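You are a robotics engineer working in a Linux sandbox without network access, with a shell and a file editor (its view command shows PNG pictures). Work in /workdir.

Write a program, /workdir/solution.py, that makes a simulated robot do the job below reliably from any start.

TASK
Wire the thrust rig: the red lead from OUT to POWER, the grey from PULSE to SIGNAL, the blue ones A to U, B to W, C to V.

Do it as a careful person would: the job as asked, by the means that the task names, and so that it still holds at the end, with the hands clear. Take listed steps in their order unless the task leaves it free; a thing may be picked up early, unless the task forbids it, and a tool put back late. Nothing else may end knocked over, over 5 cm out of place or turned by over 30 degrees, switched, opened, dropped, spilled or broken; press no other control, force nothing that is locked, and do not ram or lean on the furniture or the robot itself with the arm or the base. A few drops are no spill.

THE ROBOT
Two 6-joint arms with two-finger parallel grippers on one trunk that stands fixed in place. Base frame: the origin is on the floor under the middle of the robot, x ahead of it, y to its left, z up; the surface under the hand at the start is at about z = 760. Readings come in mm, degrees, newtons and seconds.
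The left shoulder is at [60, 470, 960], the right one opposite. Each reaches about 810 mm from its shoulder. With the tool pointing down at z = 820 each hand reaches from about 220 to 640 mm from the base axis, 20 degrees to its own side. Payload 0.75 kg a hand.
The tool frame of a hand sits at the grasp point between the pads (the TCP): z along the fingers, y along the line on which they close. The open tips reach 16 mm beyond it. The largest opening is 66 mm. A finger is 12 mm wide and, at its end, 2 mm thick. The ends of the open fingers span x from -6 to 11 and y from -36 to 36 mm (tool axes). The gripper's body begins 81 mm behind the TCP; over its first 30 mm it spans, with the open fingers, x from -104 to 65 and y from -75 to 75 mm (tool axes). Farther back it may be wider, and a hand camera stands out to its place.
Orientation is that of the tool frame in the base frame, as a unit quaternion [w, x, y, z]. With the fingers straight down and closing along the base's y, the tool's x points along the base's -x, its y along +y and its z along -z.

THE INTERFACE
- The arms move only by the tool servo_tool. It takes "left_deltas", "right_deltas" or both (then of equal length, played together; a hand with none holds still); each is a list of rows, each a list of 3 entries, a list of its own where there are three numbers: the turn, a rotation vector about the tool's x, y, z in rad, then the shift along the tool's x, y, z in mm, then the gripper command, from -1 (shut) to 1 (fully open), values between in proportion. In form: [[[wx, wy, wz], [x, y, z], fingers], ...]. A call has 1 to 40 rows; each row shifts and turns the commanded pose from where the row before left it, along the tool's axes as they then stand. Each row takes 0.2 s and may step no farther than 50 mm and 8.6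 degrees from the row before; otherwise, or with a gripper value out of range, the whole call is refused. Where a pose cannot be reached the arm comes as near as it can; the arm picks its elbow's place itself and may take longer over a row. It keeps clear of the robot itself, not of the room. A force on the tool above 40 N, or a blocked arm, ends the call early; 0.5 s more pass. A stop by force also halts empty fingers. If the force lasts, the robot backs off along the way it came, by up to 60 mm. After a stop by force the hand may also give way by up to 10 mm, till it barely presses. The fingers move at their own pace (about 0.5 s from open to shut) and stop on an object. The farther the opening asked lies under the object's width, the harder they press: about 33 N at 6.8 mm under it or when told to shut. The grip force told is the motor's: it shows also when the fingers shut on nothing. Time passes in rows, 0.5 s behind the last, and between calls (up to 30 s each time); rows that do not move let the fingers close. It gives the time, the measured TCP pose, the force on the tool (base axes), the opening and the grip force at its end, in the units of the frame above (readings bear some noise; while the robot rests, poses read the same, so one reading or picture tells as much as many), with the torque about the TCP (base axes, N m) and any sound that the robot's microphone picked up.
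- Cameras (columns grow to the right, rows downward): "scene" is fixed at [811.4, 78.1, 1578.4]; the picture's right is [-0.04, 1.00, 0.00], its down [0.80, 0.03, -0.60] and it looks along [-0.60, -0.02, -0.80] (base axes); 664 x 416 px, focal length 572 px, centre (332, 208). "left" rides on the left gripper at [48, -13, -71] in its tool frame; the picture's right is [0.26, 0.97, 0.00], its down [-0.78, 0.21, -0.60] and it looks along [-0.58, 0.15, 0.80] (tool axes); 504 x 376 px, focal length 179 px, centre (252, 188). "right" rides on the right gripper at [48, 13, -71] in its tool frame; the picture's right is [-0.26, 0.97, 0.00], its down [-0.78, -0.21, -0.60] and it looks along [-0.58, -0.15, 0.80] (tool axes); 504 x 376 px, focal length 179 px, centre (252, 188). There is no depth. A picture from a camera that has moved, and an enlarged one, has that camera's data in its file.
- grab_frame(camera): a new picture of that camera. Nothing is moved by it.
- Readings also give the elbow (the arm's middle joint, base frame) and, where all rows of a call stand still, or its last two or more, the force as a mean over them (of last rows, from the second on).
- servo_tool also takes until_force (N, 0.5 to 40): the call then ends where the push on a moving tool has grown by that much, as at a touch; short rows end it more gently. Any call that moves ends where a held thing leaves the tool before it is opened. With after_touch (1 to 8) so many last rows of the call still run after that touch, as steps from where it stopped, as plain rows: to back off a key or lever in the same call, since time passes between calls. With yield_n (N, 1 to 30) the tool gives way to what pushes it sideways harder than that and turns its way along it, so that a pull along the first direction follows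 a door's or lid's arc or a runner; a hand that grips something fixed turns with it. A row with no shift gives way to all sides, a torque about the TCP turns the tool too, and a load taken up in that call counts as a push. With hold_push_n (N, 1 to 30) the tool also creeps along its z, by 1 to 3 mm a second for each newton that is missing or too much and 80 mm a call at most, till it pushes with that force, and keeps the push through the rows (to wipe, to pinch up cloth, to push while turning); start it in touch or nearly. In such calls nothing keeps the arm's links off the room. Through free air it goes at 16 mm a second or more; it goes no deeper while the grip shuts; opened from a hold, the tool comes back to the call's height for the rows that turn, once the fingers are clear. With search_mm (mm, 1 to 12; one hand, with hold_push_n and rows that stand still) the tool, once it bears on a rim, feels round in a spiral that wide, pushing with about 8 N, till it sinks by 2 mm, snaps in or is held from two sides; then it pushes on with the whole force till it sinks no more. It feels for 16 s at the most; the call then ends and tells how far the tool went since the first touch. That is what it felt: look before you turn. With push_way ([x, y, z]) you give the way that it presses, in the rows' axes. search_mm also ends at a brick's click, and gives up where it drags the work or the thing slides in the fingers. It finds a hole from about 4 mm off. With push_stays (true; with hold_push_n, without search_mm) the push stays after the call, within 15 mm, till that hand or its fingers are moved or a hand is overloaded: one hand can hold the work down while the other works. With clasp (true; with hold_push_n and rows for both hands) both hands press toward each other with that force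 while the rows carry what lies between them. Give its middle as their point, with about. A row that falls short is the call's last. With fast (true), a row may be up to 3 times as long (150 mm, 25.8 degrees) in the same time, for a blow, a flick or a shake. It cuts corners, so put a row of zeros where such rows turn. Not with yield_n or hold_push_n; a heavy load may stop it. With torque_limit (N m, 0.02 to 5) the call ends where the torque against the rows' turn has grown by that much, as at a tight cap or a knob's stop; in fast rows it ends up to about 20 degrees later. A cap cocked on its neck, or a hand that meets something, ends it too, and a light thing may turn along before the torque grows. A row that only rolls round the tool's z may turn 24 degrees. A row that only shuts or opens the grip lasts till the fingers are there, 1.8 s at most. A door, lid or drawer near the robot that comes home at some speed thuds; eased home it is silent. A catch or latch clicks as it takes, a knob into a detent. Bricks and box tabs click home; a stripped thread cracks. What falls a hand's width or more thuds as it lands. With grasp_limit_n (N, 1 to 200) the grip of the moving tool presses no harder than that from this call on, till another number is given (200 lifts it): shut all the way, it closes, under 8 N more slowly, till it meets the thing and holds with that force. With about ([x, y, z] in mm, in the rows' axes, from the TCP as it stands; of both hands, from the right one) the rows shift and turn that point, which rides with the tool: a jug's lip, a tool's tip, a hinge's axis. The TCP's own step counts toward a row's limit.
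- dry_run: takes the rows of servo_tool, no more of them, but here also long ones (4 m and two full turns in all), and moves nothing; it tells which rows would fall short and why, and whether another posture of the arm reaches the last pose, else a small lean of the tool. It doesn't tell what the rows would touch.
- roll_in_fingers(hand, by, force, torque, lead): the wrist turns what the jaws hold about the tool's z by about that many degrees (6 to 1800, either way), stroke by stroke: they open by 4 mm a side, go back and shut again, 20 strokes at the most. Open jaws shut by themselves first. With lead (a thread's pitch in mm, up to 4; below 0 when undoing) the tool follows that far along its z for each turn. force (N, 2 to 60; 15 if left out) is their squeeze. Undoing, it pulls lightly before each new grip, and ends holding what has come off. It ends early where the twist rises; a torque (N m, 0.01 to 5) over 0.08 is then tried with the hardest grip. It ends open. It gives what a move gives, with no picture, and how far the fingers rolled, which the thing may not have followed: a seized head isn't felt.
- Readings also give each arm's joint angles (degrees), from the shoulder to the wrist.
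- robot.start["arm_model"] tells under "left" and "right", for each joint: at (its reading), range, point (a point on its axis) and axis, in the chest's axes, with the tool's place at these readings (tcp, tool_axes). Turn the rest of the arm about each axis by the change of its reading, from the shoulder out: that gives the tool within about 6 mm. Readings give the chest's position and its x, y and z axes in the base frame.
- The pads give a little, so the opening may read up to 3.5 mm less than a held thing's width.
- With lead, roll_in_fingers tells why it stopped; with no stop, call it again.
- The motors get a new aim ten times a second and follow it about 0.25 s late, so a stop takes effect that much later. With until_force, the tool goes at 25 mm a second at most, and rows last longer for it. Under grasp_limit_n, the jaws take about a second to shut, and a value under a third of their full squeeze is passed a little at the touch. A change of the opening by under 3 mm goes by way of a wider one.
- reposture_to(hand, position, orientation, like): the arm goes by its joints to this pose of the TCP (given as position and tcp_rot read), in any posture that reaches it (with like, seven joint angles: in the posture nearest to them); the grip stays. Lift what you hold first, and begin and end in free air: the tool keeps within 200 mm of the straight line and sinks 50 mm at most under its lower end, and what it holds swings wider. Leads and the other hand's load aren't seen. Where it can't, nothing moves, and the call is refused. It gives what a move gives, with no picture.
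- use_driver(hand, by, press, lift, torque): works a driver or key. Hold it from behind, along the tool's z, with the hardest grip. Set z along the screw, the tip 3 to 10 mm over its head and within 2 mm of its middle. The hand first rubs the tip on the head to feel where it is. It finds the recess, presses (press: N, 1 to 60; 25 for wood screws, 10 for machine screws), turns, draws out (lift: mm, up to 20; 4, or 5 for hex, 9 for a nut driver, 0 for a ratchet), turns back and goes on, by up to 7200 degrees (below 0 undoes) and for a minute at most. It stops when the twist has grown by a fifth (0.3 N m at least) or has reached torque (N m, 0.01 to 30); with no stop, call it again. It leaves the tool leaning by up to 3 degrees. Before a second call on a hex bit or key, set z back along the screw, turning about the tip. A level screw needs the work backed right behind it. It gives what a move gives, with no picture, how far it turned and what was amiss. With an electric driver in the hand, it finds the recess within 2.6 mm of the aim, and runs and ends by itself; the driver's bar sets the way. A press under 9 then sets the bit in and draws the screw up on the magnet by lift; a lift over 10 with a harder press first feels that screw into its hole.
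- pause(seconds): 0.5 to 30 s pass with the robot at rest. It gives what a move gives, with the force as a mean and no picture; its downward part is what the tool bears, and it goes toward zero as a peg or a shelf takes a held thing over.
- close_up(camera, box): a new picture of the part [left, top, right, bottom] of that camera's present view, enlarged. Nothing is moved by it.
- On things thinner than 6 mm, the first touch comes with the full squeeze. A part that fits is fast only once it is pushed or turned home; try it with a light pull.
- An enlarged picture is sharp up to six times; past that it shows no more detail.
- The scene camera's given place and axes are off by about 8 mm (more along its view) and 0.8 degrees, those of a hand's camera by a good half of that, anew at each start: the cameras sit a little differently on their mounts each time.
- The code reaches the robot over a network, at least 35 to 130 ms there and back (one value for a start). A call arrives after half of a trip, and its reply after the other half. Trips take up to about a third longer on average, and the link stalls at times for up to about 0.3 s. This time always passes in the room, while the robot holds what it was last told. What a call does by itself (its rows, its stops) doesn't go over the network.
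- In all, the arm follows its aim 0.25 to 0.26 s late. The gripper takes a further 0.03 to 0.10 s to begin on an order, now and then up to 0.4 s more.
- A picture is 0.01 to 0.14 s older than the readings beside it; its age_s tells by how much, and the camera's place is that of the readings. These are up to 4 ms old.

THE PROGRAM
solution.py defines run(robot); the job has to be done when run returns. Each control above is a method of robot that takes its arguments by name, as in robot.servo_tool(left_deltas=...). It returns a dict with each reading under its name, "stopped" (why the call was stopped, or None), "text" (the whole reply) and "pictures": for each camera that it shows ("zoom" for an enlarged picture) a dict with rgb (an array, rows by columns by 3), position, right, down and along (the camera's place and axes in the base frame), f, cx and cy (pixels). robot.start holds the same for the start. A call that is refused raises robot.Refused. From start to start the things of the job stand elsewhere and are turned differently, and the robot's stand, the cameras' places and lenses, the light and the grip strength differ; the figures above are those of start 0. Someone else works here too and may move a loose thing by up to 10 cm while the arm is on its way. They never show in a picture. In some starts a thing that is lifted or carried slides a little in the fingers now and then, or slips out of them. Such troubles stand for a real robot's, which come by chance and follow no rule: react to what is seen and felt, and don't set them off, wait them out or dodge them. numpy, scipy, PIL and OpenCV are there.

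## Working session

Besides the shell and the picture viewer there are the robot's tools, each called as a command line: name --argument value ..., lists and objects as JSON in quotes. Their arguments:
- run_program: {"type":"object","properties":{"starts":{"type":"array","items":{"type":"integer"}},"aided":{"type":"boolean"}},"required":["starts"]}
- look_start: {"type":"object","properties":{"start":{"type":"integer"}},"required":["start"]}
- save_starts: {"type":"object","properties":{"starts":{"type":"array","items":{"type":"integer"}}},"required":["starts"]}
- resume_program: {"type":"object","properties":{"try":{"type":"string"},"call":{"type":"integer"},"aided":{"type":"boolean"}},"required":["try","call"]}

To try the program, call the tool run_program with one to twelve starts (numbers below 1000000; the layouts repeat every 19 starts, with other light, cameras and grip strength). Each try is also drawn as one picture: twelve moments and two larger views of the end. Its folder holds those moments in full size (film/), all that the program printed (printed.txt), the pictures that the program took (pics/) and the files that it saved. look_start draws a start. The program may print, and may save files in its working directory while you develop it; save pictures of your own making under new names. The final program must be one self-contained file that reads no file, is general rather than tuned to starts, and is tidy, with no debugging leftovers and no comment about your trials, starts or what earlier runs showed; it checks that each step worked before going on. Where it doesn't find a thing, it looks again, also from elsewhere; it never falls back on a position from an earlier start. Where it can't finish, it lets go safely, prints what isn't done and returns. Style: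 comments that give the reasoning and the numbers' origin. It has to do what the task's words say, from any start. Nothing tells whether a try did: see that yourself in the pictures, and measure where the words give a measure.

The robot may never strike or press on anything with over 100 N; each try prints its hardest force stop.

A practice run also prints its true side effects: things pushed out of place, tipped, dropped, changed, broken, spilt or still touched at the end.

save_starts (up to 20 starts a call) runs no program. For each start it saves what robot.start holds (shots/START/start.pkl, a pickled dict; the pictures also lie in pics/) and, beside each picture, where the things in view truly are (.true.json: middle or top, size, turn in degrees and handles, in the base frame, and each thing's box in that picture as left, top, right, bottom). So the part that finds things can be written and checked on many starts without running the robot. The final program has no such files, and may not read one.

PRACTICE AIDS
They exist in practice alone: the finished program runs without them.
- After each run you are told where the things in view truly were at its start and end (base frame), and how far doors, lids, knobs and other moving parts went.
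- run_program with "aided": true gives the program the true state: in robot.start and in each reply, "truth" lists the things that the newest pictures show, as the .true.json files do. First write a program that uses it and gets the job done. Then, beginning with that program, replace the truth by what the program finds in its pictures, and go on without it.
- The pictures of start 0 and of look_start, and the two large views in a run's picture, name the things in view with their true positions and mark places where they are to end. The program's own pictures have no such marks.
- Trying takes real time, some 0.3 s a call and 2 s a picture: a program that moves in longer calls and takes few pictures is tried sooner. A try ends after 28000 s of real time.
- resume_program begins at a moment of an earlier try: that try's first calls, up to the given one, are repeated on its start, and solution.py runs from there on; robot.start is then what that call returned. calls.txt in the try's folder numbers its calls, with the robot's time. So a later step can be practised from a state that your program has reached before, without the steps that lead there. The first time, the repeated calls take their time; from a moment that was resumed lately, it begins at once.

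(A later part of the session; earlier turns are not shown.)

```bash
cd /workdir && cat src/80_job.py
```

```text
# ---------------------------------------------------------------------------------------------------
# The job
# ---------------------------------------------------------------------------------------------------

CABLE_WIDTH = (0.5, 4.5)  # a cable reads 1.1 to 2.7


class Job:
    def __init__(self, robot):
        self.body = Body(robot)
        self.arms = self.body.arms
        self.rig = Rig(self.arms)
        self.room = Room(self.rig)
        self.tried = []  # where the fingers have been since the last success
        self.laid = collections.Counter()  # how often a lead has been brought to each lane
        self.pushed = collections.Counter()  # how often each socket's plug has been pressed in again
        self.unheard = set()  # sockets in which a plug may have stuck without a snap
        self.proud = []  # plugs that are in, but not home
        self.last_trouble = None

    # ----- getting about

    def travel(self, goals, rest=2):
        """Empty hands to their goals, raising the shoulder on the way by as much as the room needs."""
        paths, share = {}, np.linspace(0, 1, 9)[:, None]
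        for arm, goal in goals.items():
            for raised in (0, 3, 6, 10, 15, 22):
                path = arm.q + share * (goal - arm.q) - np.sqrt(4 * share * (1 - share)) * np.eye(6)[1] * raised * DEG
                poses = [arm.pose(q) for q in path]
                gaps = np.array([self.room.clearance(*pose, max(arm.width, arm.opening)) for pose in poses])
                heights = np.array([pose[0][2] for pose in poses]) - self.rig.table
                if (gaps[1:-1].min() >= min(25, gaps[0], gaps[-1])
                        and heights[1:-1].min() >= min(heights[0] + 15, heights[-1] + 15, 100)):
                    break
            paths[arm] = path[1:] if raised else goal
        self.body.move(paths, 45.0, rest)

    def go_alone(self, arm, goal):
        """One hand to its goal, the other out of the way beside its own shoulder."""
        other = self.body.other(arm)
        self.travel({arm: goal, other: self.parked(other)})

    def parked(self, arm):
        return arm.solve([270, arm.sign * 420, 980], hand_axes(0, 10 * DEG))

    # ----- calibration

    def gaze(self, arm, target, azimuth, elevation, distance, roll):
        """Angles at which the camera sees the target just clear of the fingertips (degrees given)."""
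        direction = turn(UP * azimuth * DEG) @ [np.cos(elevation * DEG), 0, -np.sin(elevation * DEG)]
        tool = turn(direction * roll * DEG) @ hand_axes(azimuth * DEG, (73 - elevation) * DEG)
        return arm.solve(target - direction * distance - tool @ arm.eye()[0], tool)

    def find_rig(self):
        blind = list(self.arms)
        for x, y, z, yaw, pitch in ((300, 170, 930, 10, 45), (270, 130, 950, 0, 55), (340, 210, 940, 25, 42),
                                    (250, 220, 920, 20, 55), (330, 130, 960, 0, 38)):
            self.body.move({arm: arm.reach([x, arm.sign * y, z], hand_axes(-arm.sign * yaw * DEG, pitch * DEG))
                            for arm in blind}, rest=2)
            for arm in list(blind):
                view = self.body.look(arm)
                pixels = spot_rings(view)
                log(0, "first", arm.side, len(pixels))  # DBG
                if pixels:
                    self.rig.sightings.append((view, pixels, 1.0))
                    blind.remove(arm)
            if not blind:
                return self.rig.fit(8)
        raise Trouble("the row of sockets is not to be seen")

    def calibrate(self, arm):
        """The readings are degrees off, so each arm is calibrated on the rings: from far and from many
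        sides, then in the postures of plugging in. Last the camera finds its own fingertips."""
        rig, body = self.rig, self.body
        for k, (along, azimuth, elevation, distance, roll) in enumerate((
                (130, 0, 38, 240, 0), (190, 35, 38, 220, 0), (200, -5, 38, 180, 25), (150, -50, 40, 200, -10),
                (0, -40, 35, 230, 10), (20, -15, 50, 190, -20))):
            target = rig.world([0, arm.sign * along, 0])
            q = self.gaze(arm, target, arm.sign * azimuth, elevation, distance, arm.sign * roll)
            if q is not None:
                self.go_alone(arm, q)
                tcp, tool = arm.pose()
                rings = np.array([rig.socket(name) for name in SOCKETS])
                rays = unit(np.vstack([rings, target]) - tcp - tool @ arm.eye()[0])
                facing = (rays[:-1] @ rig.axes[:, 0] > 0.4) & (rays[:-1] @ rays[-1] > 0.8)
                rig.sight(body.look(arm, np.vstack([rings[facing], target]), 16), 16 if k < 4 else 8)
        for name in ("A", "POWER", "PULSE", "OUT") if arm.sign > 0 else ("B", "C", "U", "W"):
            tools = [hand_axes(0, 25 * DEG, -arm.sign * roll * DEG) for roll in (0, 10, 20, 30)]
            postures = [arm.solve(rig.socket(name) + rig.axes @ [-40, 0, 25] - tool @ PAD, tool) for tool in tools]
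            for q in sorted((q for q in postures if q is not None), key=lambda q: -min(q[2], 72 * DEG))[:1]:
                self.go_alone(arm, q)
                rig.sight(body.look(arm, rig.socket(name), 25), 6, [name])
        self.go_alone(arm, arm.reach(rig.world([-130, arm.sign * 350, 90]), hand_axes(-arm.sign * 20 * DEG, 0)))
        for opening in (66, 40):
            body.grip(arm, opening)
            tcp, tool = arm.pose()
            view = body.look(arm, [tcp + tool @ [6, side * opening / 2, 14] for side in (-1, 1)], 10)
            corners = finger_corners(view)
            if corners:
                rig.sightings.append((view, corners, 0.7))
                rig.fit()
        log(0, "calibrated", rig.state, arm.errors[18:21], np.array(rig.misses) * 200)  # DBG

    # ----- looking over the table

    def vantage(self, arm, ahead, aside, slant):
        """Angles that put the camera high over the table, its picture's long side along the row. The fingers
        mostly hide 11 degrees of the half that is used; where they hide more, it looks that much farther out."""
        _, below, ahead_of_lens = (FINGER_CORNER - arm.eye()[0]) @ arm.eye()[1]
        slant += 1.5 * max(0, np.arctan2(-below, ahead_of_lens) - 11 * DEG)
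        down = np.array([np.cos(slant), 0, np.sin(slant)])
        along = np.array([np.sin(slant), 0, -np.cos(slant)])
        tool = np.column_stack([[0, 1, 0], down, along]) @ arm.eye()[1].T
        wanted = self.rig.world([ahead, arm.sign * aside, 285 - SOCKET_HEIGHT])
        easy = np.array([330, arm.sign * 350, wanted[2]])
        for place in np.linspace(wanted, easy, 15):
            q = arm.solve(place - tool @ arm.eye()[0], tool)
            if q is not None:
                return q
        raise Trouble("the %s camera cannot be put over the table" % arm.side)

    def survey(self, offset=0.0):
        """Both hands look down from several places. Most cables run along the row, so their heights come from
        views at different distances from it; the last is for what hangs over the table's edge. offset moves
        all of them, for a second opinion."""
        views = []
        for arm in self.arms:
            arm.opening = 6.0  # nearly shut, the fingers hide least
        places = (-50, 200, 21), (-120, 380, 40), (-230, 310, 38), (-265, 135, 58), (-110, 150, 18)
        for ahead, aside, slant in places:
            self.travel({arm: self.vantage(arm, ahead - offset / 2 - 12 * arm.sign, aside + offset,
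                                           (slant + 2 * arm.sign) * DEG) for arm in self.arms})
            views += [self.body.look_ahead(arm) for arm in self.arms]
        keep("survey", views=views, filled=sorted(self.room.filled))  # DBG
        keep("end", rig=self.rig.state, errors={a.side: a.errors for a in self.arms})  # DBG
        survey = Survey(self.rig, views, self.room.filled | self.unheard)
        log(0, "SURVEY m%.0f rss%d" % (survey.margin, __import__("resource").getrusage(0).ru_maxrss / 1e3), " ".join("%s%s(%d,%d,%.1f|%d s%.2f L%d/%d)" % (p.colour[0], p.socket or "", *(self.rig.local(p.middle) + [0, 0, 35]), p.heading / DEG, p.support, path_lengths(p.cable)[-1], p.bends) for p in survey.plugs))  # DBG
        return survey

    # ----- taking and laying down

    def hover(self, arm, grasp):
        self.tried.append(grasp.pad)
        arm.opening = grasp.opening
        self.go_alone(arm, arm.reach(*grasp.pose(HOVER)))

    def descend(self, arm, grasp, plug):
        """Open fingers round a plug. It is looked at twice on the way, which shows whether it is still there
        and, from the two heights, exactly where."""
        self.hover(arm, grasp)
        views, seen = [], plug
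        for above in (16.0, 0.0):
            views.append(self.body.look(arm, seen.at(-15), 28))
            masks = {view: behind_fingers(view, 1.5) for view in views}
            seen = fit_plug(plug, views, [3, 3, 1, 3, 3, 8], (4, 3, 2, 1.5, 1, 1),
                            lambda view, points: pixel_values(masks[view], view.project(points)) > 0)
            keep("hover", v=views[-1], g=plug, f=seen)  # DBG
            log(1, "hover", seen.middle - plug.middle, seen.middle[2] - self.rig.table, seen.axes[2, :2] / DEG, seen.support)  # DBG
            if seen.support < 0.35:  # gone, or in shade too deep for an outline
                if likeness(views[-1].sample([plug.at(np.arange(-30.0, -2))]), plug.colour).mean() < 0.4:
                    raise Trouble("the %s plug is not where it was" % plug.colour)
                seen = plug
            there = grasp.moved(plug.middle, np.r_[seen.middle[:2], plug.middle[2]], wrap(seen.heading - plug.heading))
            self.body.slide(arm, [there.pose(above)], 12 if above else 5, free=bool(above))
        log(1, "down", (arm.pose()[0] - there.pose()[0]) @ there.frame)  # DBG
        return there, seen

    def take_cable(self, arm, grasp, plug):
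        """Pinch a plug's cable, if a look from above shows that it is still there."""
        self.hover(arm, grasp)
        view = self.body.look(arm, grasp.pad, 35)
        cable = np.vstack([end.cable for end in ends(plug)])
        piece = cable[np.linalg.norm(cable - grasp.pad, axis=1) < 30]
        shifts = np.array(list(itertools.product(np.arange(-4, 4.1), np.arange(-4, 4.1), [0])))
        shares = likeness(view.sample(piece + shifts[:, None]), plug.colour).mean(1)
        keep("hover", v=view, pts=piece)  # DBG
        log(1, "cable seen", shares.max(), shares ** 4 @ shifts / (shares ** 4).sum())  # DBG
        if shares.max() < 0.5:
            raise Trouble("the %s cable is not where it was" % plug.colour)
        grasp = grasp.moved(np.zeros(3), np.average(shifts, 0, shares ** 4), 0.0)
        self.body.slide(arm, [grasp.pose(12)], 14)
        self.body.slide(arm, [grasp.pose(-2)], 5, free=False)  # so that the fingertips rest on the table
        log(1, "down", (arm.pose()[0] - grasp.pose()[0]) @ grasp.frame)  # DBG
        self.body.grip(arm, 0)
        log(0, "cable width", arm.width)  # DBG
        if not CABLE_WIDTH[0] < arm.width < CABLE_WIDTH[1]:
            width = arm.width
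            self.let_go(arm, max(grasp.opening, width + 6), grasp.frame[:, 2])
            raise Trouble("the fingers closed to %.1f mm, which is not one cable" % width)

    def let_go(self, arm, opening, up):
        """Open just enough, and leave the way the fingers came."""
        self.body.grip(arm, opening)
        tcp, tool = arm.pose()
        self.body.slide(arm, [(tcp + up * height, tool) for height in (20, 45)], 12)

    def take(self, arm, grasp, plug):
        """Grasp a plug; returns its pose in the tool frame."""
        grasp, seen = self.descend(arm, grasp, plug)
        self.body.grip(arm, 0)
        log(0, "width", arm.width)  # DBG
        if not HELD_WIDTH[0] < arm.width < HELD_WIDTH[1]:
            width = arm.width
            keep("held", v=self.body.look(arm, seen.middle, 30), g=seen, f=None)  # DBG
            self.let_go(arm, max(grasp.opening, width + 6), grasp.frame[:, 2])
            raise Trouble("the fingers closed to %.1f mm, which is not a plug held squarely" % width)
        # Closing centres the plug between the pads and squares it to them; its other three freedoms stay.
        tcp, tool = arm.pose()
        pin = unit(tool.T @ seen.axes[:, 0] * [1, 0, 1])
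        middle = tool.T @ (seen.middle - tcp) * [1, 0, 1]
        axes = np.column_stack([pin, [0, 1, 0], np.cross(pin, [0, 1, 0])])
        held = Plug(plug.colour, middle + pin * BODY_LENGTH / 2, axes)
        if not plug.socket and box_distance(self.rig.local(seen.tip), BOXES) < -1:  # left half in one
            self.body.slide(arm, [(tcp - 16 * self.rig.axes[:, 0], tool)], 4)
        return held

    def carry(self, arm, up, tcp, tool):
        """Lift a plug, bring it well away from the boxes, and over to a pose at the same height. A cable that
        is pushed curls up, so a plug that has to go backwards is mostly turned before it travels."""
        start, axes = arm.pose()
        high = start + up * max(10, self.rig.table + 60 - (start + axes @ PAD)[2])
        here, there = self.rig.local([high + axes @ PAD, tcp + tool @ PAD])
        away = high - self.rig.axes[:, 0] * max(0, 55 + here[0])
        forwards = ramp(unit(there - here) @ -axes[:, 0], -0.3, 0.6)
        turned = arm.pose(arm.q + (0.7 - 0.45 * forwards) * (arm.reach(tcp, tool) - arm.q))[1]
        midway = here + (0.2 + 0.45 * forwards) * (there - here)
        midway[0] = min(midway[0], 0.85 * here[0], there[0])
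        poses, last = [(start + up * 10, axes), (high, axes)], arm.q
        for pose in (away, axes), (self.rig.world(midway) - turned @ PAD, turned):
            q = arm.solve(*pose)
            if q is not None and abs(q[5] - last[5]) < np.pi:  # else it lies past the end of the wrist's range
                poses, last = poses + [pose], q
        self.body.slide(arm, poses + [(tcp, tool)], 18)

    def shift(self, plug, arm, grasp, there):
        self.take(arm, grasp, plug)
        self.carry(arm, grasp.frame[:, 2], *there.pose(HOVER))
        self.body.slide(arm, [there.pose(14)], 14)
        self.body.slide(arm, [there.pose()], 6, free=False)
        self.let_go(arm, 22, UP)

    def drag(self, plug, arm, grasp, there):
        self.take_cable(arm, grasp, plug)
        self.body.slide(arm, [(tcp, grasp.pose()[1]) for tcp in np.linspace(grasp.pose(8)[0], there.pose(4)[0], 5)], 12)
        self.let_go(arm, 14, grasp.frame[:, 2])

    def move_lead(self, plug, arm, grasp, path):
        self.take_cable(arm, grasp, plug)
        self.body.move({arm: path[:-1]}, 16.0)
        self.body.move({arm: path[-1]}, 10.0, free=False)
        self.let_go(arm, 16, UP)

    # ----- plugging in

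    def plug_in(self, plug, name, arm, grasp, roll):
        log(0, "PLUG", name, self.rig.local(plug.middle)[:2], "cost", grasp.cost, arm.side, "pitch", round(grasp.pitch / DEG), "open", grasp.opening, "pad", ((grasp.pad - plug.place) @ grasp.frame)[::2], "lean", round(grasp.frame[2, 1] / DEG), "roll", round(roll / DEG))  # DBG
        insertion = Insertion(self.body, self.rig, arm, self.take(arm, grasp, plug), name, roll)
        # No farther from the boxes than the plug lay, or its cable would sweep over what lies in front.
        before = np.clip(self.rig.local(plug.middle)[0] + 10, -70, -40)
        self.carry(arm, grasp.frame[:, 2], *insertion.lined_up([before, 0, 25]))
        self.body.slide(arm, [insertion.lined_up([-32, 0, 18])], 14)
        self.unheard.add(name)
        insertion.run()
        self.unheard.remove(name)
        self.room.filled.add(name)
        self.tried.clear()
        self.let_go(arm, 21, insertion.axes[:, 2])

    def push_home(self, planner, plug):
        """Press in again a plug that stands out of its socket. It snaps only if it was far out."""
        name = plug.socket
        self.pushed[name] += 1
        self.room.filled.remove(name)  # it is no obstacle to its own grasp
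        lies = roll_about(plug, self.rig.axes[:, 0])  # fingers that are not square to it would close on its edges
        ways = [(cost + 25 * (wrap(4 * (roll - lies)) / 4) ** 2, roll, arm)
                for arm in self.arms for cost, roll, _ in planner.seats(arm, name, 20 * DEG)]
        self.room.filled.add(name)
        if not ways:
            raise Trouble("the plug in %s cannot be got at" % name)
        _, roll, arm = min(ways, key=lambda way: way[0])
        log(0, "PUSH", name, self.rig.local(plug.place)[0], arm.side, round(roll / DEG))  # DBG
        frame, self.body.heard = along_frame(self.rig.axes[:, 0], roll), ""
        held = self.take(arm, Grasp(plug.middle - 2 * frame[:, 2], frame, 20 * DEG, 24, 0), plug)
        insertion = Insertion(self.body, self.rig, arm, held, name, roll)
        try:
            insertion.push(insertion.tip()[1:], PRESS_FORCES[:self.pushed[name]])
            if insertion.snapped():
                self.unheard.discard(name)
        finally:
            self.let_go(arm, 21, frame[:, 2])

    # ----- deciding

    def begin_lead(self, planner, lead, patient):
        """Bring one of the loose leads to its lane, or, once they all lie well, put this one's first end in."""
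        dispatcher = Dispatcher(planner, LEADS[LEADS.index(lead):], self.laid)
        move = dispatcher.next_to_move()
        if move is not None:
            log(0, "TOW" if len(move[3]) == 6 else "LAY", move[0][0], self.rig.local(move[2].pad)[:2], "cost", move[2].cost, move[1].side, "pitch", round(move[2].pitch / DEG))  # DBG
            self.move_lead(dispatcher.roles[move[0]], *move[1:])
            self.laid[dispatcher.lanes[move[0]]] += 1
            return self.tried.clear()
        if lead not in dispatcher.roles:
            raise Trouble("no loose lead for %s and %s is to be seen" % lead)
        _, plug, name = dispatcher.first_end(dispatcher.roles[lead], lead)
        log(1, "first end", _)  # DBG
        self.work_on(planner, plug, name, patient)

    def work_on(self, planner, plug, name, patient):
        """Put a plug in, or first bring it to where it can be grasped well."""
        cost, *way = planner.direct(plug, name)
        if cost > 4:
            shift, drag = (plan(plug, self.room.filled, name) for plan in (planner.shift, planner.drag))
            log(0, "HARD", name, self.rig.local(plug.middle), cost, shift[0], drag[0], *[self.rig.local(g.pad) for w in (shift, drag) for g in w[2:] if g])  # DBG
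            if min(shift[0], drag[0]) + (2 if patient else 6) < cost:
                return self.shift(plug, *shift[1:]) if shift[0] < drag[0] else self.drag(plug, *drag[1:])
        if cost == np.inf:
            raise Trouble("the plug for %s cannot be got at" % name)
        self.plug_in(plug, name, *way)

    def fetch_end(self, planner, first, name):
        """A lead's second plug is out of sight, so pull at its cable from where that was last seen."""
        cable = first.cable[::-1]
        way = unit(cable[0] - resample(cable, 12.0))
        plug = lying_plug(first.colour, cable[0] + 20 * way, np.arctan2(way[1], way[0]))
        plug.cable, plug.mate, plug.traced = cable, first, True
        cost, *way = planner.drag(plug, self.room.filled, name)
        log(0, "FETCH", name, self.rig.local(plug.middle), cost)  # DBG
        if cost > 12:
            raise Trouble("the plug for %s is not to be seen" % name)
        self.drag(plug, *way)

    def step(self, planner, lead, patient, troubles):
        """One thing towards this lead, after so many troubles in a row. A survey that leaves something open
        is first repeated."""
        colour = SOCKETS[lead[0]][0]
        plugs = [plug for plug in planner.survey.plugs if plug.colour == colour]
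        if not troubles and len(plugs) < PLUG_COUNT[colour]:
            raise Trouble("a %s plug is not to be seen" % colour)
        if not self.room.filled & set(lead):
            return self.begin_lead(planner, lead, patient)
        name = lead[lead[0] in self.room.filled]
        first = next((plug for plug in plugs if plug.socket in lead), None)
        # The other end is the one that the cable leads to, or else the loose plug that has no loose mate.
        loose = [plug for plug in plugs if not plug.socket]
        single = [plug for plug in loose if not (plug.traced and plug.mate in loose)]
        if len(single) != 1 and first is not None and first.mate in loose and (first.traced or troubles):
            single = [first.mate]
        if not single and first is not None and troubles > 1:
            return self.fetch_end(planner, first, name)
        if len(single) != 1:
            raise Trouble("it is not clear which plug is meant for %s" % name)
        self.work_on(planner, single[0], name, patient)

    def recount(self, survey):
        """Strike off a socket whose plug is gone, and note the plugs that are not home."""
        seated = {plug.socket: plug for plug in survey.plugs if plug.socket}
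        for name in self.room.filled - set(seated):
            if any(self.rig.measure_ring(view, name, 3) is not None for view in survey.views):
                log(0, "LOST", name)  # DBG
                self.room.filled.remove(name)
        self.room.filled |= set(seated)
        self.unheard &= set(seated)
        self.proud = [plug for name, plug in seated.items() if name in self.unheard or self.stands_out(plug)]

    def stands_out(self, plug):
        """A gap is seen to 1 mm, seldom 3, and a skew, which lifts one edge, to 1 degree, seldom 3. So more is
        allowed of a plug that has been pressed in again."""
        gap, skew = -self.rig.local(plug.place)[0], np.linalg.norm(cross(plug.axes[:, 0], self.rig.axes[:, 0]))
        return gap > 3.8 if self.pushed[plug.socket] else gap > 2.6 or skew > 3.2 * DEG

    def unwired(self):
        return [lead for lead in LEADS if not self.room.filled >= set(lead)]

    def free_hands(self):
        """After trouble: lay down what is still held, in the middle of the free strip, and lift the hand."""
        for arm in (arm for arm in self.arms if arm.opening == 0):
            tcp, tool = arm.pose()
            x, _, z = self.rig.local(tcp + tool @ PAD)
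            with contextlib.suppress(Trouble):
                if arm.width > CABLE_WIDTH[0] and z > 16 - SOCKET_HEIGHT:
                    back = tcp - self.rig.axes[:, 0] * (x + 90)
                    self.body.slide(arm, [(back, tool), (back - UP * (z + SOCKET_HEIGHT - 16), tool)], 10, free=False)
            with contextlib.suppress(Trouble):
                self.let_go(arm, 22, UP)

    def wire(self):
        self.find_rig()
        for arm in self.arms:
            self.calibrate(arm)
        troubles, steps, given_up = 0, collections.Counter(), []
        while len(given_up) < 2:
            steps[len(self.room.filled)] += 1
            if troubles > 5 or steps[len(self.room.filled)] > (9 if self.room.filled else 18):
                given_up += [lead for lead in self.unwired() if lead not in given_up][:1] or [None]
                troubles = steps[len(self.room.filled)] = 0
                log(0, "GIVEN UP", given_up)  # DBG
            try:
                planner = Planner(self.room, self.survey(25 * (troubles % 3)), self.tried)
                self.recount(planner.survey)
                proud = [plug for plug in self.proud if self.pushed[plug.socket] < 3]
                leads = [lead for lead in self.unwired() if lead not in given_up]
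                if proud:
                    self.push_home(planner, proud[0])
                elif leads:
                    self.step(planner, leads[0], not self.room.filled or steps[len(self.room.filled)] < 5, troubles)
                else:
                    break
                troubles = 0
            except (Trouble, ValueError, IndexError) as trouble:  # the latter two: a fit that found no data
                log(0, "TROUBLE", trouble if isinstance(trouble, Trouble) else "EXC " + __import__("traceback").format_exc())  # DBG
                troubles, self.last_trouble = troubles + 1, trouble
                self.free_hands()


def run(robot):
    job = Job(robot)
    try:
        job.wire()
    except Trouble as trouble:
        job.last_trouble = trouble
    with contextlib.suppress(Trouble):
        job.travel({arm: job.parked(arm) for arm in job.arms})
    if job.unwired():
        print("Not wired: %s. Last trouble: %s." % (", ".join(map(" to ".join, job.unwired())), job.last_trouble))
    for plug in job.proud:
        print("The plug in %s is not fully home." % plug.socket)
    if not job.unwired() and not job.proud:
        print("All five leads are wired.")
```

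```bash
cd /workdir && cat wo.py && cat hk.py && python3 lg.py '029*' | cut -c1-220 | head -80
```

```text
"""wo.py run call... : what Job.step would do after these surveys (L=n: laid count)"""
import sys
from viz import *
import lib
for a in sys.argv[1:]:
    if 'start' in a:K,arms,rig=scene('runs/'+a);run=a;continue
    s=[s for s in K['survey'] if s['call']<=int(a)][-1]
    for v in s['views']:v.locate()
    j=Job.__new__(Job);j.rig=rig;j.arms=rig.arms;j.room=Room(rig);j.room.filled=set(s['filled']);j.tried=[];j.unheard=set();j.pushed=collections.Counter();j.setbacks=collections.Counter();j.laid=collections.Counter({l:int(os.environ.get('L',1)) for l in list(LANES.values())[:4]+[SIDING]})
    for n in('plug_in','shift','drag','move_lead','push_home'):
        setattr(j,n,lambda p,*r,n=n:print(run,a,n,rig.local(p.middle)[:2].round(),round(p.heading/DEG),*[x.side if isinstance(x,Arm) else (rig.local(x.pad)[:2].round(),round(np.arctan2(x.frame[1,0],x.frame[0,0])/DEG),round(float(x.cost),1)) if isinstance(x,Grasp) else x if isinstance(x,str) else '' for x in r]))
    LOG.clear();P=Planner(j.room,Survey(rig,s['views'],j.room.filled),[]);j.recount(P.survey)
    try:j.step(P,j.unwired()[0],True,int(os.environ.get("T",1)))
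    except Trouble as t:print(t)
    print('  ',*[l[1][6:] for l in LOG])
"""hk.py pattern : before A's first plug, how near its bend is to other leads' plugs, and how far those moved"""
import sys
from viz import *
from multiprocessing import Pool
def one(run):
    K,arms,rig=scene(run);ss=K['survey']
    k=max(i for i,s in enumerate(ss) if len(s['filled'])==4)
    out=[]
    for s in ss[k:k+2]:
        for v in s['views']:v.locate()
        out.append(Survey(rig,s['views'],set(s['filled'])))
    room=Room(rig);room.filled=set(ss[k]['filled'])
    D=Dispatcher(Planner(room,out[0],[]),LEADS[2:],collections.Counter())
    A=D.roles[LEADS[2]];c=np.mean([e.middle for e in ends(A)],0)
    t=run[-2:]+' %s A(%4d,%4d) reach %3d '%(sorted(set(ss[k+1]['filled'])-room.filled),*rig.local(c)[:2],np.linalg.norm(A.cable-c,axis=1).max())
    for l in LEADS[3:]:
        for e in sorted(ends(D.roles[l]),key=lambda e:e.middle[0]):
            t+=' | %s(%4d,%4d) r%3d g%3d mv%3d'%(l[0],*rig.local(e.tip)[:2],np.linalg.norm(e.tip-c),gap(footprint(A),np.linspace(e.tail,e.tip,9)[:,:2]),min(np.linalg.norm(p.middle-e.middle) for p in out[1].plugs))
    return t
with Pool(2) as p:print('\n'.join(p.map(one,sorted(glob.glob('runs/'+sys.argv[1])),1)))
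029_start97 82:lay-PULSE 119:tow-B 155:tow-OUT 191:tow-C 227:OUT(-98,175)+ 277:POWER(-53,172)+ 327:SIGNAL(-152,335)+ 378:HARD-PULSE(-85,258)4/2/4 378:PULSE(-85,258)c4 <387 row 11 (left hand): the held thing left the > 41
```

```bash
cd /workdir && cat src/78_insert.py && cat src/70_plan.py
```

```text
# ---------------------------------------------------------------------------------------------------
# Putting a plug in
# ---------------------------------------------------------------------------------------------------

HELD_WIDTH = (10.3, 13.3)  # the 13 mm body reads 11.8 between the soft pads; with a cable beside it, more
PRESS_FORCES = ((17, 22, 26), (20, 25, 29), (24, 28, 31))  # a straight pin snaps home at 15 to 22 N
WIGGLE = ((0, 1), (0, 3), (3.5, 1.5), (3.5, -1), (0, -2.5), (-3.5, -1), (-3.5, 1.5), (0, 1))  # about 1 N a mm


class Insertion:
    """A held plug on its way into a socket. held is its pose in the tool frame; places are those of the pin's
    tip, from the hole along the rig's axes."""

    def __init__(self, body, rig, arm, held, name, roll):
        self.body, self.rig, self.arm, self.held = body, rig, arm, held
        self.hole, self.axes, self.pin = rig.socket(name), along_frame(rig.axes[:, 0], roll), PIN_LENGTH[held.colour]
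        self.misses, self.nose_up = [], NOSE_UP
        self.name = name  # DBG

    def tip(self):
        return (self.held.carried(*self.arm.pose()).tip - self.hole) @ self.rig.axes

    def lined_up(self, tip):
        tool = self.axes @ turn([0, -self.nose_up, 0]) @ self.held.axes.T
        return self.hole + self.rig.axes @ tip - tool @ self.held.tip, tool

    def with_wrist(self, q, tip):
        """Angles that put the pin's tip there, with the last three joints as in q."""
        arm, q, lever = self.arm, q.copy(), self.held.at(self.pin - max(0, tip[0]))
        goal = self.hole + self.rig.axes @ np.r_[min(0, tip[0]), tip[1:]]
        for _ in range(4):
            tcp, tool = arm.pose(q)
            jac = arm.jacobian(arm.true_joints(q), tcp + tool @ lever)[:3, :3]
            q[:3] += np.linalg.solve(jac, goal - tcp - tool @ lever)
        return q

    def advance(self, tips, step, free=False):
        """Only the first three joints move: they keep their direction, so their friction stays put."""
        self.body.move({self.arm: [self.with_wrist(self.arm.q, tip) for tip in np.atleast_2d(tips)]}, step, free=free)
        log(1, "advance", np.atleast_2d(tips)[-1], 0, "->", self.tip(), turn_vector(self.axes.T @ self.held.carried(*self.arm.pose()).axes) / DEG, self.arm.force, "wiggle" * (np.ndim(tips) > 1))  # DBG

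    def see_held(self):
        """Find where the plug now sits in the fingers; it may have slid or tipped."""
        view = self.body.look(self.arm, self.held.carried(*self.arm.pose()).at(-12), 20)
        guess = self.held.carried(view.tcp, view.tool)
        seen = fit_held(view, guess)
        keep("held", v=view, g=guess, f=seen)  # DBG
        log(1, "held", (seen.tip - guess.tip) @ guess.axes, turn_vector(guess.axes.T @ seen.axes) / DEG, seen.support, self.arm.width)  # DBG
        self.held = seen.carried(-view.tool.T @ view.tcp, view.tool.T)

    def take_aim(self):
        """Bring the pin to 5 mm before the hole, look, and return where across the face to go on."""
        body, arm = self.body, self.arm
        body.slide(arm, [self.lined_up([-23, 0, 2])], 12)
        self.see_held()
        # The wrist is set so that the pin is straight when it is deep in, where it would otherwise jam.
        body.move({arm: self.with_wrist(arm.reach(*self.lined_up([self.pin - 4, 0, 0])), [-15, 0, 0])}, 5)
        self.advance([-8.5, 0, 0], 3, free=True)
        self.advance([-5, 0, 0], 2, free=True)
        view = body.look(arm, self.hole, 14)
        offset = pin_offset(view, self.held.carried(view.tcp, view.tool), self.hole, self.rig.axes[:, 1:].T)
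        keep("near", v=view, g=self.held.carried(view.tcp, view.tool), name=self.name)  # DBG
        log(1, "pin", None if offset is None else offset @ self.rig.axes, PIN_STATS)  # DBG
        if offset is not None:
            self.held = self.held.carried(view.tool.T @ np.clip(0.9 * offset, -2, 2), np.eye(3))
            self.nose_up = NOSE_UP - offset @ self.axes[:, 2] / (BODY_LENGTH + self.pin)  # for a further attempt
        # The likeliest place of the hole, given how many mm the pin's place is in doubt and where it has
        # already stubbed. A pin finds its hole from about a millimetre off.
        places = np.stack(np.meshgrid(*[np.arange(-4, 4.1, 0.2)] * 2), -1)
        chance = (1 + ((places / (1.1 if offset is None else 0.5) / [0.8, 1.2]) ** 2).sum(2) / 4) ** -2.5
        for miss in self.misses:
            chance *= 1 - 0.85 * np.exp(-((places - miss) ** 2).sum(2) / 2)
        return places.reshape(-1, 2)[ndimage.gaussian_filter(chance, 2).argmax()]

    def enter(self, aim):
        """Feel for the hole there; returns whether the pin is in it."""
        for short in (-3, -1.2):
            self.advance(np.r_[short, aim], 2, free=True)
        before = self.tip()
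        self.advance(np.r_[4, aim], 1.5)
        self.misses.append(0.7 * before[1:] + 0.3 * self.tip()[1:])  # a stubbed pin skids less than the hand
        if self.tip()[0] < 2.8:  # pushed to all sides in turn, a pin that is on the hole's chamfer slides in
            self.advance([np.r_[6, aim + aside] for aside in WIGGLE], 2.5)
        if self.tip()[0] > 1.8:
            self.advance(np.r_[8, aim], 2)
        return self.tip()[0] > 3.0

    def push(self, aim, rounds=PRESS_FORCES):
        """On to the end, and ever harder till it snaps. A pin that is levered in its bore jams; once it is
        deep enough to stay by itself, letting go for a moment takes that strain out."""
        with contextlib.suppress(Stopped):
            self.advance(np.r_[self.pin - 1, aim], 3)
        for forces in rounds:
            with contextlib.suppress(Stopped):
                for force in forces:
                    self.body.press(self.arm, self.hole, force * self.rig.axes[:, 0])
                    log(1, "advance", np.r_[self.pin + 1, aim], force, "->", self.tip(), turn_vector(self.axes.T @ self.held.carried(*self.arm.pose()).axes) / DEG, self.arm.force, self.body.heard)  # DBG
                    if self.snapped():
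                        break
            if self.snapped() or self.tip()[0] < 6.5 or forces is rounds[-1]:
                return
            log(0, "REGRIP", self.name)  # DBG
            self.regrip()

    def regrip(self):
        """Take the plug anew as it stands in the socket. If it had tipped in the fingers, they would meet the
        box before it is home; so they go back to their usual place on it."""
        body, arm = self.body, self.arm
        plug = Plug(self.held.colour, self.hole + min(0, self.tip()[0] - self.pin) * self.axes[:, 0], self.axes)
        q = arm.solve(*Grasp(plug.at(-14) - 2 * self.axes[:, 2], self.axes, 20 * DEG, 19, 0).pose())
        body.grip(arm, 19)
        if q is not None:
            log(1, "regrip by", (arm.pose(q)[0] + arm.pose(q)[1] @ PAD - arm.pose()[0] - arm.pose()[1] @ PAD) @ self.axes, turn_vector(arm.pose(q)[1] @ arm.pose()[1].T) @ self.axes / DEG)  # DBG
            body.move({arm: q}, 4, free=False)
            log(1, "regrip off", -(arm.pose(q)[0] + arm.pose(q)[1] @ PAD - arm.pose()[0] - arm.pose()[1] @ PAD) @ self.axes, -turn_vector(arm.pose(q)[1] @ arm.pose()[1].T) @ self.axes / DEG)  # DBG
        body.grip(arm, 0)
        tcp, tool = arm.pose()
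        self.held = plug.carried(-tool.T @ tcp, tool.T)
        self.check_grip()

    def check_grip(self):
        if self.arm.width < HELD_WIDTH[0]:
            raise Trouble("the plug has slipped from the fingers")

    def snapped(self):
        """A plug snaps as it comes home and pops as it is drawn out."""
        return self.body.heard.rfind("snap") > self.body.heard.rfind("pop")

    def run(self):
        """Up to seven tries to find the hole and two to get through it; after that a new grasp does better."""
        entries, self.body.heard = 0, ""
        for _ in range(7):
            self.check_grip()
            try:
                if self.tip()[0] > -8:
                    keep("near", v=self.body.look(self.arm, self.hole, 14), g=self.held.carried(*self.arm.pose()), name=self.name + " miss")  # DBG
                    self.advance(np.r_[-8, self.tip()[1:]], 4)
                aim = self.take_aim()
                if self.enter(aim):
                    entries += 1
                    self.misses.pop()
                    self.push(aim)
            except Stopped:
                log(0, "TROUBLE stopped in row 0 (x hand): the force on the tool passed")  # DBG
                self.misses.clear()
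            if self.snapped():
                log(0, "SEATED", self.name, _)  # DBG
                return
            if entries == 2:
                break
        raise Trouble("the plug does not go in")
# ---------------------------------------------------------------------------------------------------
# Choosing grasps
# ---------------------------------------------------------------------------------------------------

HOVER = 52.0  # over a grasp: clears the plugs that are in (42 mm), yet what slips falls only a little
NOSE_UP = 2.5 * DEG  # the wrist lifts a plug's tail by about that as it pushes, so the tail starts low


class Grasp:
    """A way to hold a plug or a cable. frame: x along the thing, z the side that the hand comes from."""

    def __init__(self, pad, frame, pitch, opening, cost):
        self.pad, self.frame, self.pitch, self.opening, self.cost = pad, frame, pitch, opening, cost

    def pose(self, above=0.0):
        tool = self.frame @ hand_axes(0, self.pitch)
        return self.pad + above * self.frame[:, 2] - tool @ PAD, tool

    def joints(self, arm):
        """The arm's angles at the grasp, or None if it cannot get both there and above it."""
        q = arm.solve(*self.pose())
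        high = None if q is None else arm.solve(*self.pose(HOVER))
        fine = high is not None and np.abs(high - q).max() < 40 * DEG
        return q if fine and min(q[2], high[2]) > 38 * DEG and abs(q[5]) < 166 * DEG else None

    def moved(self, origin, to, yaw):
        """The same hold on the thing, once its point origin has gone elsewhere and it has turned."""
        spin = turn(UP * yaw)
        return Grasp(to + spin @ (self.pad - origin), spin @ self.frame, self.pitch, self.opening, self.cost)


def along_frame(direction, roll):
    heading, climb = np.arctan2(direction[1], direction[0]), np.arcsin(unit(direction)[2])
    return turn(UP * heading) @ turn([0, -climb, 0]) @ turn([roll, 0, 0])


def roll_about(plug, direction):
    """The least roll of such a frame that squares it to the plug's four sides."""
    face = along_frame(direction, 0).T @ plug.axes[:, 2]
    return wrap(4 * np.arctan2(-face[1], face[2])) / 4


def turning(plug):
    """Positive if this plug belongs in the left one of its lead's sockets, so that the cable ends up in a
    plain U; the other way round it would have to cross itself."""
    mate = plug.mate
    if np.linalg.norm(plug.cable[-1] - mate.tail) > 1:
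        return cross(mate.middle - plug.middle, plug.axes[:, 0] + mate.axes[:, 0])[2]
    steps = np.diff(np.vstack([plug.middle, plug.cable, mate.middle]), axis=0)
    return wrap(np.diff(np.arctan2(steps[:, 1], steps[:, 0]))).sum() + plug.heading - mate.heading


def unwound(plug):
    """A plug's heading, counted so that turning it back to 0 leads it away from its cable, not into a loop."""
    outwards = np.sign((plug.middle - plug.cable.mean(0))[1]) * np.pi / 4
    return outwards + wrap(plug.heading - outwards)


def turns_by(arm, q_from, q_to, yaw):
    """Whether the hand turns by about that much between two postures, and not the other way round."""
    return abs(arm.sign * (q_to - q_from) @ [-1, 0, 0, 0, 0, 1] - yaw) < np.pi


class Planner:
    """Weighs grasps against what a survey shows. Costs are in rough units: 1 is a small blemish, 5 is about
    as bad as having to move the thing first."""

    def __init__(self, room, survey, tried):
        self.room, self.rig, self.survey, self.tried = room, room.rig, survey, tried
        self.known = {}

    def clutter(self, but=None):
        """Points of all cables, and of all plugs but one."""
        shell = np.array(list(itertools.product(np.linspace(-23, -2, 5), (-4.5, 4.5), (-4.5, 4.5))))
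        points = np.vstack([self.survey.points] + [
            np.vstack([shell @ plug.axes.T + plug.place, np.linspace(plug.tail, plug.tip, 13)])
            for plug in self.survey.plugs if plug is not but])
        points[points[:, 2] < self.rig.table + 4.5, 2] = self.rig.table + CABLE_RADIUS
        return points

    def weigh(self, grasps, clutter, floor):
        """Drop the grasps that would hit something hard, and add to the others what they would touch."""
        kept = []
        for grasp in grasps:
            tcp, tool = grasp.pose()
            if (hand_points(grasp.opening) @ tool[2]).min() + tcp[2] < self.rig.table + floor:
                continue
            clearance = self.room.clearance(tcp, tool, grasp.opening)
            if clearance < 2:
                continue
            local = (clutter - tcp) @ tool
            x, y, z = local.T
            front, back, thick = finger_section(z)
            # How deep a point lies in the fingers' outline, seen along the line on which they close.
            depth = ramp(np.minimum(np.minimum(x - front, back - x), PAD[2] - z - 0.5), -3.5, 0)
            beside = np.abs(y) - grasp.opening / 2
            pinched = depth * ramp(beside, 3, 1) * (z > -60)
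            pressed = depth * ramp(beside - thick, 3.5, 1) * (z > -72)
            brushed = box_distance(local, HAND_BLOCKS) < 4
            grasp.cost += (1.5 * ramp(clearance, 8, 2) + 0.8 * pinched.sum() + 0.6 * pressed.sum() + 0.1 * brushed.sum()
                           + sum(2.5 * (np.linalg.norm(grasp.pad - pad) < 4) + (np.linalg.norm(grasp.pad - pad) < 15)
                                 for pad in self.tried))
            kept.append(grasp)
        return sorted(kept, key=lambda grasp: grasp.cost)

    def on_plug(self, plug, backwards=False):
        """Grasps across a plug's body. The fingers lean towards the pin, which keeps them off the box when
        the plug goes in; shallow grasps pass over cables that lie beside it."""
        if (plug, backwards) not in self.known:
            direction = plug.axes[:, 0] * (-1 if backwards else 1)
            lies = roll_about(plug, direction)
            grasps = []
            for pitch, roll, behind, opening, depth in itertools.product(
                    (20, 14, 29), (0, 12, -12, 24, -24), (13, 18, 9), (26, 20), (2.0, -0.7, -2.5)):
                frame = along_frame(direction, lies + roll * DEG)
                cost = (0.012 * (pitch - 20) ** 2 + 0.003 * roll ** 2 + 0.15 * abs(behind - 13) + 0.08 * (26 - opening)
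                        + 0.11 * (2 - depth) ** 2 + 0.5 * backwards)
                grasps.append(Grasp(plug.at(-behind) - depth * frame[:, 2], frame, pitch * DEG, opening, cost))
            self.known[plug, backwards] = self.weigh(grasps, self.clutter(plug), 1.0)
        return self.known[plug, backwards]

    def on_cable(self, plug, along):
        """Grasps on a plug's cable, this far from its boot, with the fingertips down on the table."""
        near, place, far = resample(plug.cable, along + np.array([-8, 0, 8]))
        clutter = self.clutter()
        own = cKDTree(resample(plug.cable, along + np.arange(-24, 25, 2)) * [1, 1, 0.3])
        pad = np.r_[place[:2], max(place[2] - 8, self.rig.table - 0.5)]
        grasps = [Grasp(pad, along_frame(way * (near - far) * [1, 1, 0], roll * DEG), pitch * DEG, opening,
                        0.15 * abs(roll) + 0.06 * abs(pitch) + 0.1 * (18 - opening))
                  for way in (1, -1) for roll in (0, 10, -10) for pitch in (0, 14, -14, 26) for opening in (18, 12)]
        for grasp in grasps:  # a leaning hand meets the table with a corner
            tcp, tool = grasp.pose()
            grasp.pad = pad + UP * max(0, self.rig.table - 0.5 - tcp[2] - (hand_points(grasp.opening) @ tool[2]).min())
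        # A cable right under or over this one would be pinched with it, and the grip's width would not tell.
        others = np.vstack([other.cable for other in self.survey.plugs if other not in ends(plug)] + [UP])
        stacked = others[own.query(others * [1, 1, 0.3])[0] < 3]
        return self.weigh(grasps, np.vstack([clutter[own.query(clutter * [1, 1, 0.3])[0] > 2], stacked]), -1.0)

    def seats(self, arm, name, pitch):
        """The ways in which an arm gets a plug into a socket: (cost, roll, angles). The pins are round, so the hand
        may roll about them towards its own shoulder. That keeps the elbow bent: in an arm that is nearly
        straight, the joints' friction reads as a force along the pin and sets off the robot's stop."""
        for roll in -arm.sign * np.arange(-14, 36, 7) * DEG:
            frame = along_frame(self.rig.axes[:, 0], roll)
            poses = [Grasp(self.rig.world([x, SOCKETS[name][1], z]), frame, pitch + NOSE_UP, 20, 0).pose()
                     for x, z in ((-10, 0), (-45, 0), (-80, 25))]
            q, *before = (arm.solve(*pose) for pose in poses)
            if any(angles is None or angles[4] < 16 * DEG for angles in (q, *before)):
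                continue  # out of reach, or so much roll that the wrist would straighten on the way in
            if q[2] > 50 * DEG and self.room.clearance(*poses[0], 20) > 0:
                yield 2 * abs(roll) + 4 * ramp(q[2] / DEG, 77, 57), roll, q

    def seat(self, arm, name, pitch):
        if (arm, name, pitch) not in self.known:
            ways = self.seats(arm, name, pitch)
            self.known[arm, name, pitch] = min(ways, key=lambda way: way[0], default=(np.inf, None, None))
        return self.known[arm, name, pitch]

    def direct(self, plug, name):
        """The best way to take a plug and put it in without a change of grip: (cost, arm, grasp, roll)."""
        best = np.inf, None, None, None
        unavoidable = min(5, *(self.seat(arm, name, 20 * DEG)[0] for arm in self.rig.arms))
        for arm in self.rig.arms:
            for grasp in self.on_plug(plug)[:80]:
                seat_cost, roll, q_seat = self.seat(arm, name, grasp.pitch)
                cost = grasp.cost + seat_cost - unavoidable
                q = grasp.joints(arm) if cost < best[0] else None
                if q is not None and turns_by(arm, q, q_seat, -unwound(plug)):
                    best = cost, arm, grasp, roll
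        return best

    def in_the_way(self, middles, name):
        """From 0 to 1, how badly plugs lying here would be covered by a socket's plug and its cable."""
        local = self.rig.local(middles)
        return ramp(np.abs(local[..., 1] - SOCKETS[name][1]), 42, 30) * ramp(local[..., 0], -115, -85)

    def spots(self, plug, avoid, target):
        """Where a plug might be laid, best first: (cost, middle, heading). Free table, not in front of the
        sockets to avoid, near the socket that it is meant for, and within its cable's reach."""
        rig, clutter = self.rig, self.clutter(plug)
        own = cKDTree(plug.cable[path_lengths(plug.cable) < 110]).query(clutter)[0] < 7
        tree = cKDTree(np.vstack([clutter[~own, :2], [[0, 0]]]))
        x, y, heading = (grid.ravel() for grid in np.meshgrid(
            np.arange(-160, -60, 10), np.arange(-340, 400, 10), np.arange(-90, 91, 30) * DEG))
        middles = rig.world(np.column_stack([x, y, np.full(len(x), BODY_HALF - SOCKET_HEIGHT)]))
        ways = np.column_stack([np.cos(heading), np.sin(heading)])
        gaps = np.min([tree.query(middles[:, :2] + along * ways)[0] for along in (-18, -6, 6, 18)], 0)
        moves = np.linalg.norm(middles - plug.middle, axis=1)
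        costs = (4 * ramp(gaps, 24, 6) + moves / 70 + 5 * ramp(moves, 30, 15) + 0.5 * np.abs(heading)
                 + 0.6 * np.abs(heading - unwound(plug)) + 3 * ramp(middles[:, 0], 300, 270)
                 + ramp(x, -135, -160) + np.abs(y - SOCKETS[target][1]) / 90)
        for name in avoid:
            costs += 6 * self.in_the_way(middles, name) + 2 * ramp(np.abs(y - SOCKETS[name][1]), 30, 15)
        if plug.mate is not None:
            costs += 20 * ramp(np.linalg.norm(middles - plug.mate.tail, axis=1), 190, 260)
        return [(costs[k], middles[k], heading[k]) for k in np.argsort(costs)[:60]]

    def shift(self, plug, avoid, target):
        """The best way to lay a plug where it can be taken for its socket: (cost, arm, grasp, same grasp there)."""
        best = np.inf, None, None, None
        takes = []
        for arm, backwards in itertools.product(self.rig.arms, (False, True)):
            found = ((arm, grasp, grasp.joints(arm)) for grasp in self.on_plug(plug, backwards)[:50])
            takes += itertools.islice((take for take in found if take[2] is not None), 2)
        for spot_cost, middle, heading in self.spots(plug, avoid, target) if takes else ():
            later = Grasp(middle, turn(UP * heading), 22 * DEG, 26, 0)
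            if not any(self.seat(arm, target, later.pitch)[0] < np.inf and later.joints(arm) is not None
                       for arm in self.rig.arms):
                spot_cost += 4
            for arm, grasp, q in takes:
                cost = grasp.cost + 0.4 * spot_cost
                if cost < best[0]:
                    there = grasp.moved(plug.middle, middle + UP, heading - plug.heading)
                    there.frame = along_frame(there.frame[:, 0] * [1, 1, 0], 0)
                    q_there = there.joints(arm)
                    if (q_there is not None and turns_by(arm, q, q_there, heading - unwound(plug))
                            and self.room.clearance(*there.pose(), there.opening) > 6):
                        best = cost, arm, grasp, there
        return best

    def drag(self, plug, avoid, target):
        """The best way to pull a plug that cannot be grasped into the open by its cable; as shift."""
        best = np.inf, None, None, None
        spots = self.spots(plug, avoid, target)[:30]
        # A wired loop that the hand slid through would be pulled out of its socket.
        wired = [other.cable for other in self.survey.plugs if other.socket and other is not plug.mate]
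        loops = cKDTree(np.vstack(wired + [UP]))
        seen = path_lengths(plug.cable)[-1]
        length = seen if plug.traced else CABLE_LENGTH
        for along in np.arange(10, min(seen - 8, 160), 15):
            for arm, grasp in itertools.product(self.rig.arms, self.on_cable(plug, along)[:4]):
                grip_cost = grasp.cost + 1.5 + along / 50
                q = grasp.joints(arm) if grip_cost < best[0] else None
                for spot_cost, middle, _ in spots if q is not None else ():
                    # The plug trails the hand, so the hand has to go past the spot by the cable between.
                    end = middle + unit(middle - plug.middle) * 0.8 * np.linalg.norm(grasp.pad - plug.middle)
                    local = np.clip(self.rig.local(end), [TABLE_FRONT + 20, -380, -99], [-60, 450, 99])
                    end, wanted = self.rig.world(np.r_[local[:2], 4 - SOCKET_HEIGHT]), end
                    snagged = ramp(loops.query(np.linspace(grasp.pad, end, 20)[3:] + 25 * UP)[0].min(), 22, 14)
                    cost = grip_cost + 0.4 * spot_cost + np.linalg.norm(end - wanted) / 30 + 8 * snagged
                    taut = (plug.mate is not None and plug.mate.socket
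                            and np.linalg.norm(end - plug.mate.tail) > 0.8 * (length - along))
                    there = grasp.moved(grasp.pad, end, 0.0)
                    if cost < best[0] and not taut and self.clear_between(arm, grasp, there):
                        best = cost, arm, grasp, there
        return best

    def clear_between(self, arm, grasp, there):
        """Whether the shut hand can slide straight from one place to the other."""
        q, q_there = grasp.joints(arm), there.joints(arm)
        start, tool = grasp.pose()
        return q_there is not None and turns_by(arm, q, q_there, 0) and all(
            self.room.clearance(tcp, tool, 4) > 4 for tcp in np.linspace(start, there.pose()[0], 9)[1:])
```

```bash
cd /workdir && python3 lg.py '029*'; grep -n "PLUG A" runs/029_start97/log.txt; awk '/PLUG A/{f=1} f{print} /SEATED A/{exit}' runs/029_start97/log.txt | cut -c1-190
```

```text
029_start97 82:lay-PULSE 119:tow-B 155:tow-OUT 191:tow-C 227:OUT(-98,175)+ 277:POWER(-53,172)+ 327:SIGNAL(-152,335)+ 378:HARD-PULSE(-85,258)4/2/4 378:PULSE(-85,258)c4 <387 row 11 (left hand): the held thing left the > 415:HARD-PULSE(-78,252)10/5/3 450:PULSE(-37,208)+ 500:A(-143,-122)+ 550:U(-67,-87)+ 601:B(-178,-278)+ 651:W(-89,-204)+ 701:tow-C 737:C(-100,-314)+ 788:V(-74,-291)+ END 1118s real 2127 

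357:0 [500 640s] PLUG A [-143.15 -122.55] cost 0.00 right pitch 20 open 26 pad [-13.  -2.] lean 0 roll 21
0 [500 640s] PLUG A [-143.15 -122.55] cost 0.00 right pitch 20 open 26 pad [-13.  -2.] lean 0 roll 21
2 [501 657s] moved 405 [-0.65  3.05  0.84] [ 0.2   0.24 -0.57  0.29  0.5  -0.2 ] [ 1  1  1  1 -1 -1]
2 [501 657s] moved 583 [-1.31 -1.39 -0.32] [ 0.77 -0.32  0.29 -0.33 -0.1   0.81] [-1 -1  1 -1 -1 -1]
1 [502 657s] hover [ 1.   -0.65 -0.67] 5.83 [ 2.95 -0.59] 0.93
2 [503 659s] moved 40 [0.08 0.24 0.85] [-0.08 -0.04 -0.14  0.16  0.33 -0.36] [-1  1  1  1 -1 -1]
1 [504 659s] hover [ 1.32  0.02 -1.57] 4.93 [ 3.74 -3.44] 0.93
1 [505 661s] down [ 0.23  1.68 -0.73]
0 [507 664s] width 12.00
2 [508 669s] moved 188 [-0.31  2.39  1.37] [ 0.07 -0.04 -0.06  0.32 -0.48 -0.41] [ 1  1 -1 -1 -1  1]
2 [509 670s] moved 53 [-1.27 -0.19 -1.29] [ 0.11  0.11 -0.03 -0.01  0.28  0.42] [-1  1 -1  1  1 -1]
2 [510 672s] moved 22 [-0.23 -0.08  0.16] [-0.01  0.03 -0.19  0.23  0.4  -0.01] [-1  1 -1  1 -1 -1]
1 [511 672s] held [ 0.33 -0.48 -0.57] [-0.11  1.08  0.61] 0.95 12.00
2 [512 673s] moved 16 [-0.9  -0.59 -0.83] [-0.02 -0.04  0.21  0.31 -0.06  0.01] [-1  1 -1  1  1 -1]
2 [513 675s] moved 14 [ 0.79  1.1  -0.33] [ 0.03  0.28 -0.5  -0.1   0.27 -0.  ] [-1  1 -1  0  0  0]
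1 [513 675s] advance [-8.5  0.   0. ] 0 -> [-7.71  1.11 -0.32] [-0.69 -1.37  0.73] [-12.3 -15.2   2.4] 
2 [514 676s] moved 2 [1.05 0.4  0.22] [-0.02  0.05 -0.04 -0.29 -0.27  0.3 ] [-1  1 -1  0  0  0]
1 [514 676s] advance [-5  0  0] 0 -> [-3.86  0.34  0.34] [-0.46 -1.8   0.49] [-3.  -1.8  4.3] 
1 [515 676s] pin [-0.    0.42  0.16] [np.float64(6.194109110802987), np.float64(0.0)]
2 [516 678s] moved 1 [ 0.31 -0.06  0.39] [-0.03 -0.04  0.   -0.01 -0.03 -0.  ] [-1  1 -1  0  0  0]
1 [516 678s] advance [-3.  0.  0.] 0 -> [-2.68 -0.07  0.41] [-0.44 -1.86  0.38] [-8.4 -9.8  3.4] 
2 [517 679s] moved 1 [-0.16 -0.42  0.53] [-0.03 -0.13  0.14  0.09 -0.01 -0.3 ] [-1  1 -1  0  0  0]
1 [517 679s] advance [-1.2  0.   0. ] 0 -> [-1.37 -0.33  0.55] [-0.43 -1.91  0.49] [-12.4 -15.8   2.4] 
1 [518 681s] advance [4. 0. 0.] 0 -> [2.62 0.31 0.44] [-0.17 -2.17  0.22] [-13.4 -15.4   4.1] 
1 [519 690s] advance [6. 0. 1.] 0 -> [2.66 0.55 0.11] [-0.18 -2.28  0.34] [-12.6 -15.5   5.1] wiggle
1 [520 691s] advance [8. 0. 0.] 0 -> [4.74 0.72 0.1 ] [ 0.02 -2.23  0.05] [-14.6 -16.3   5.2] 
1 [521 693s] advance [11.5  0.   0. ] 0 -> [ 7.79  0.66 -0.15] [ 0.11 -2.42 -0.24] [-19.7 -20.6   5.7] 
1 [522 695s] REPLY None {'heard': 'snap'}
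1 [522 695s] advance [13.5  0.   0. ] 17 -> [12.37 -0.22  1.25] [ 0.14 -3.01  0.67] [-13.2   2.9  -3.3] snap
0 [522 695s] SEATED A 0
```

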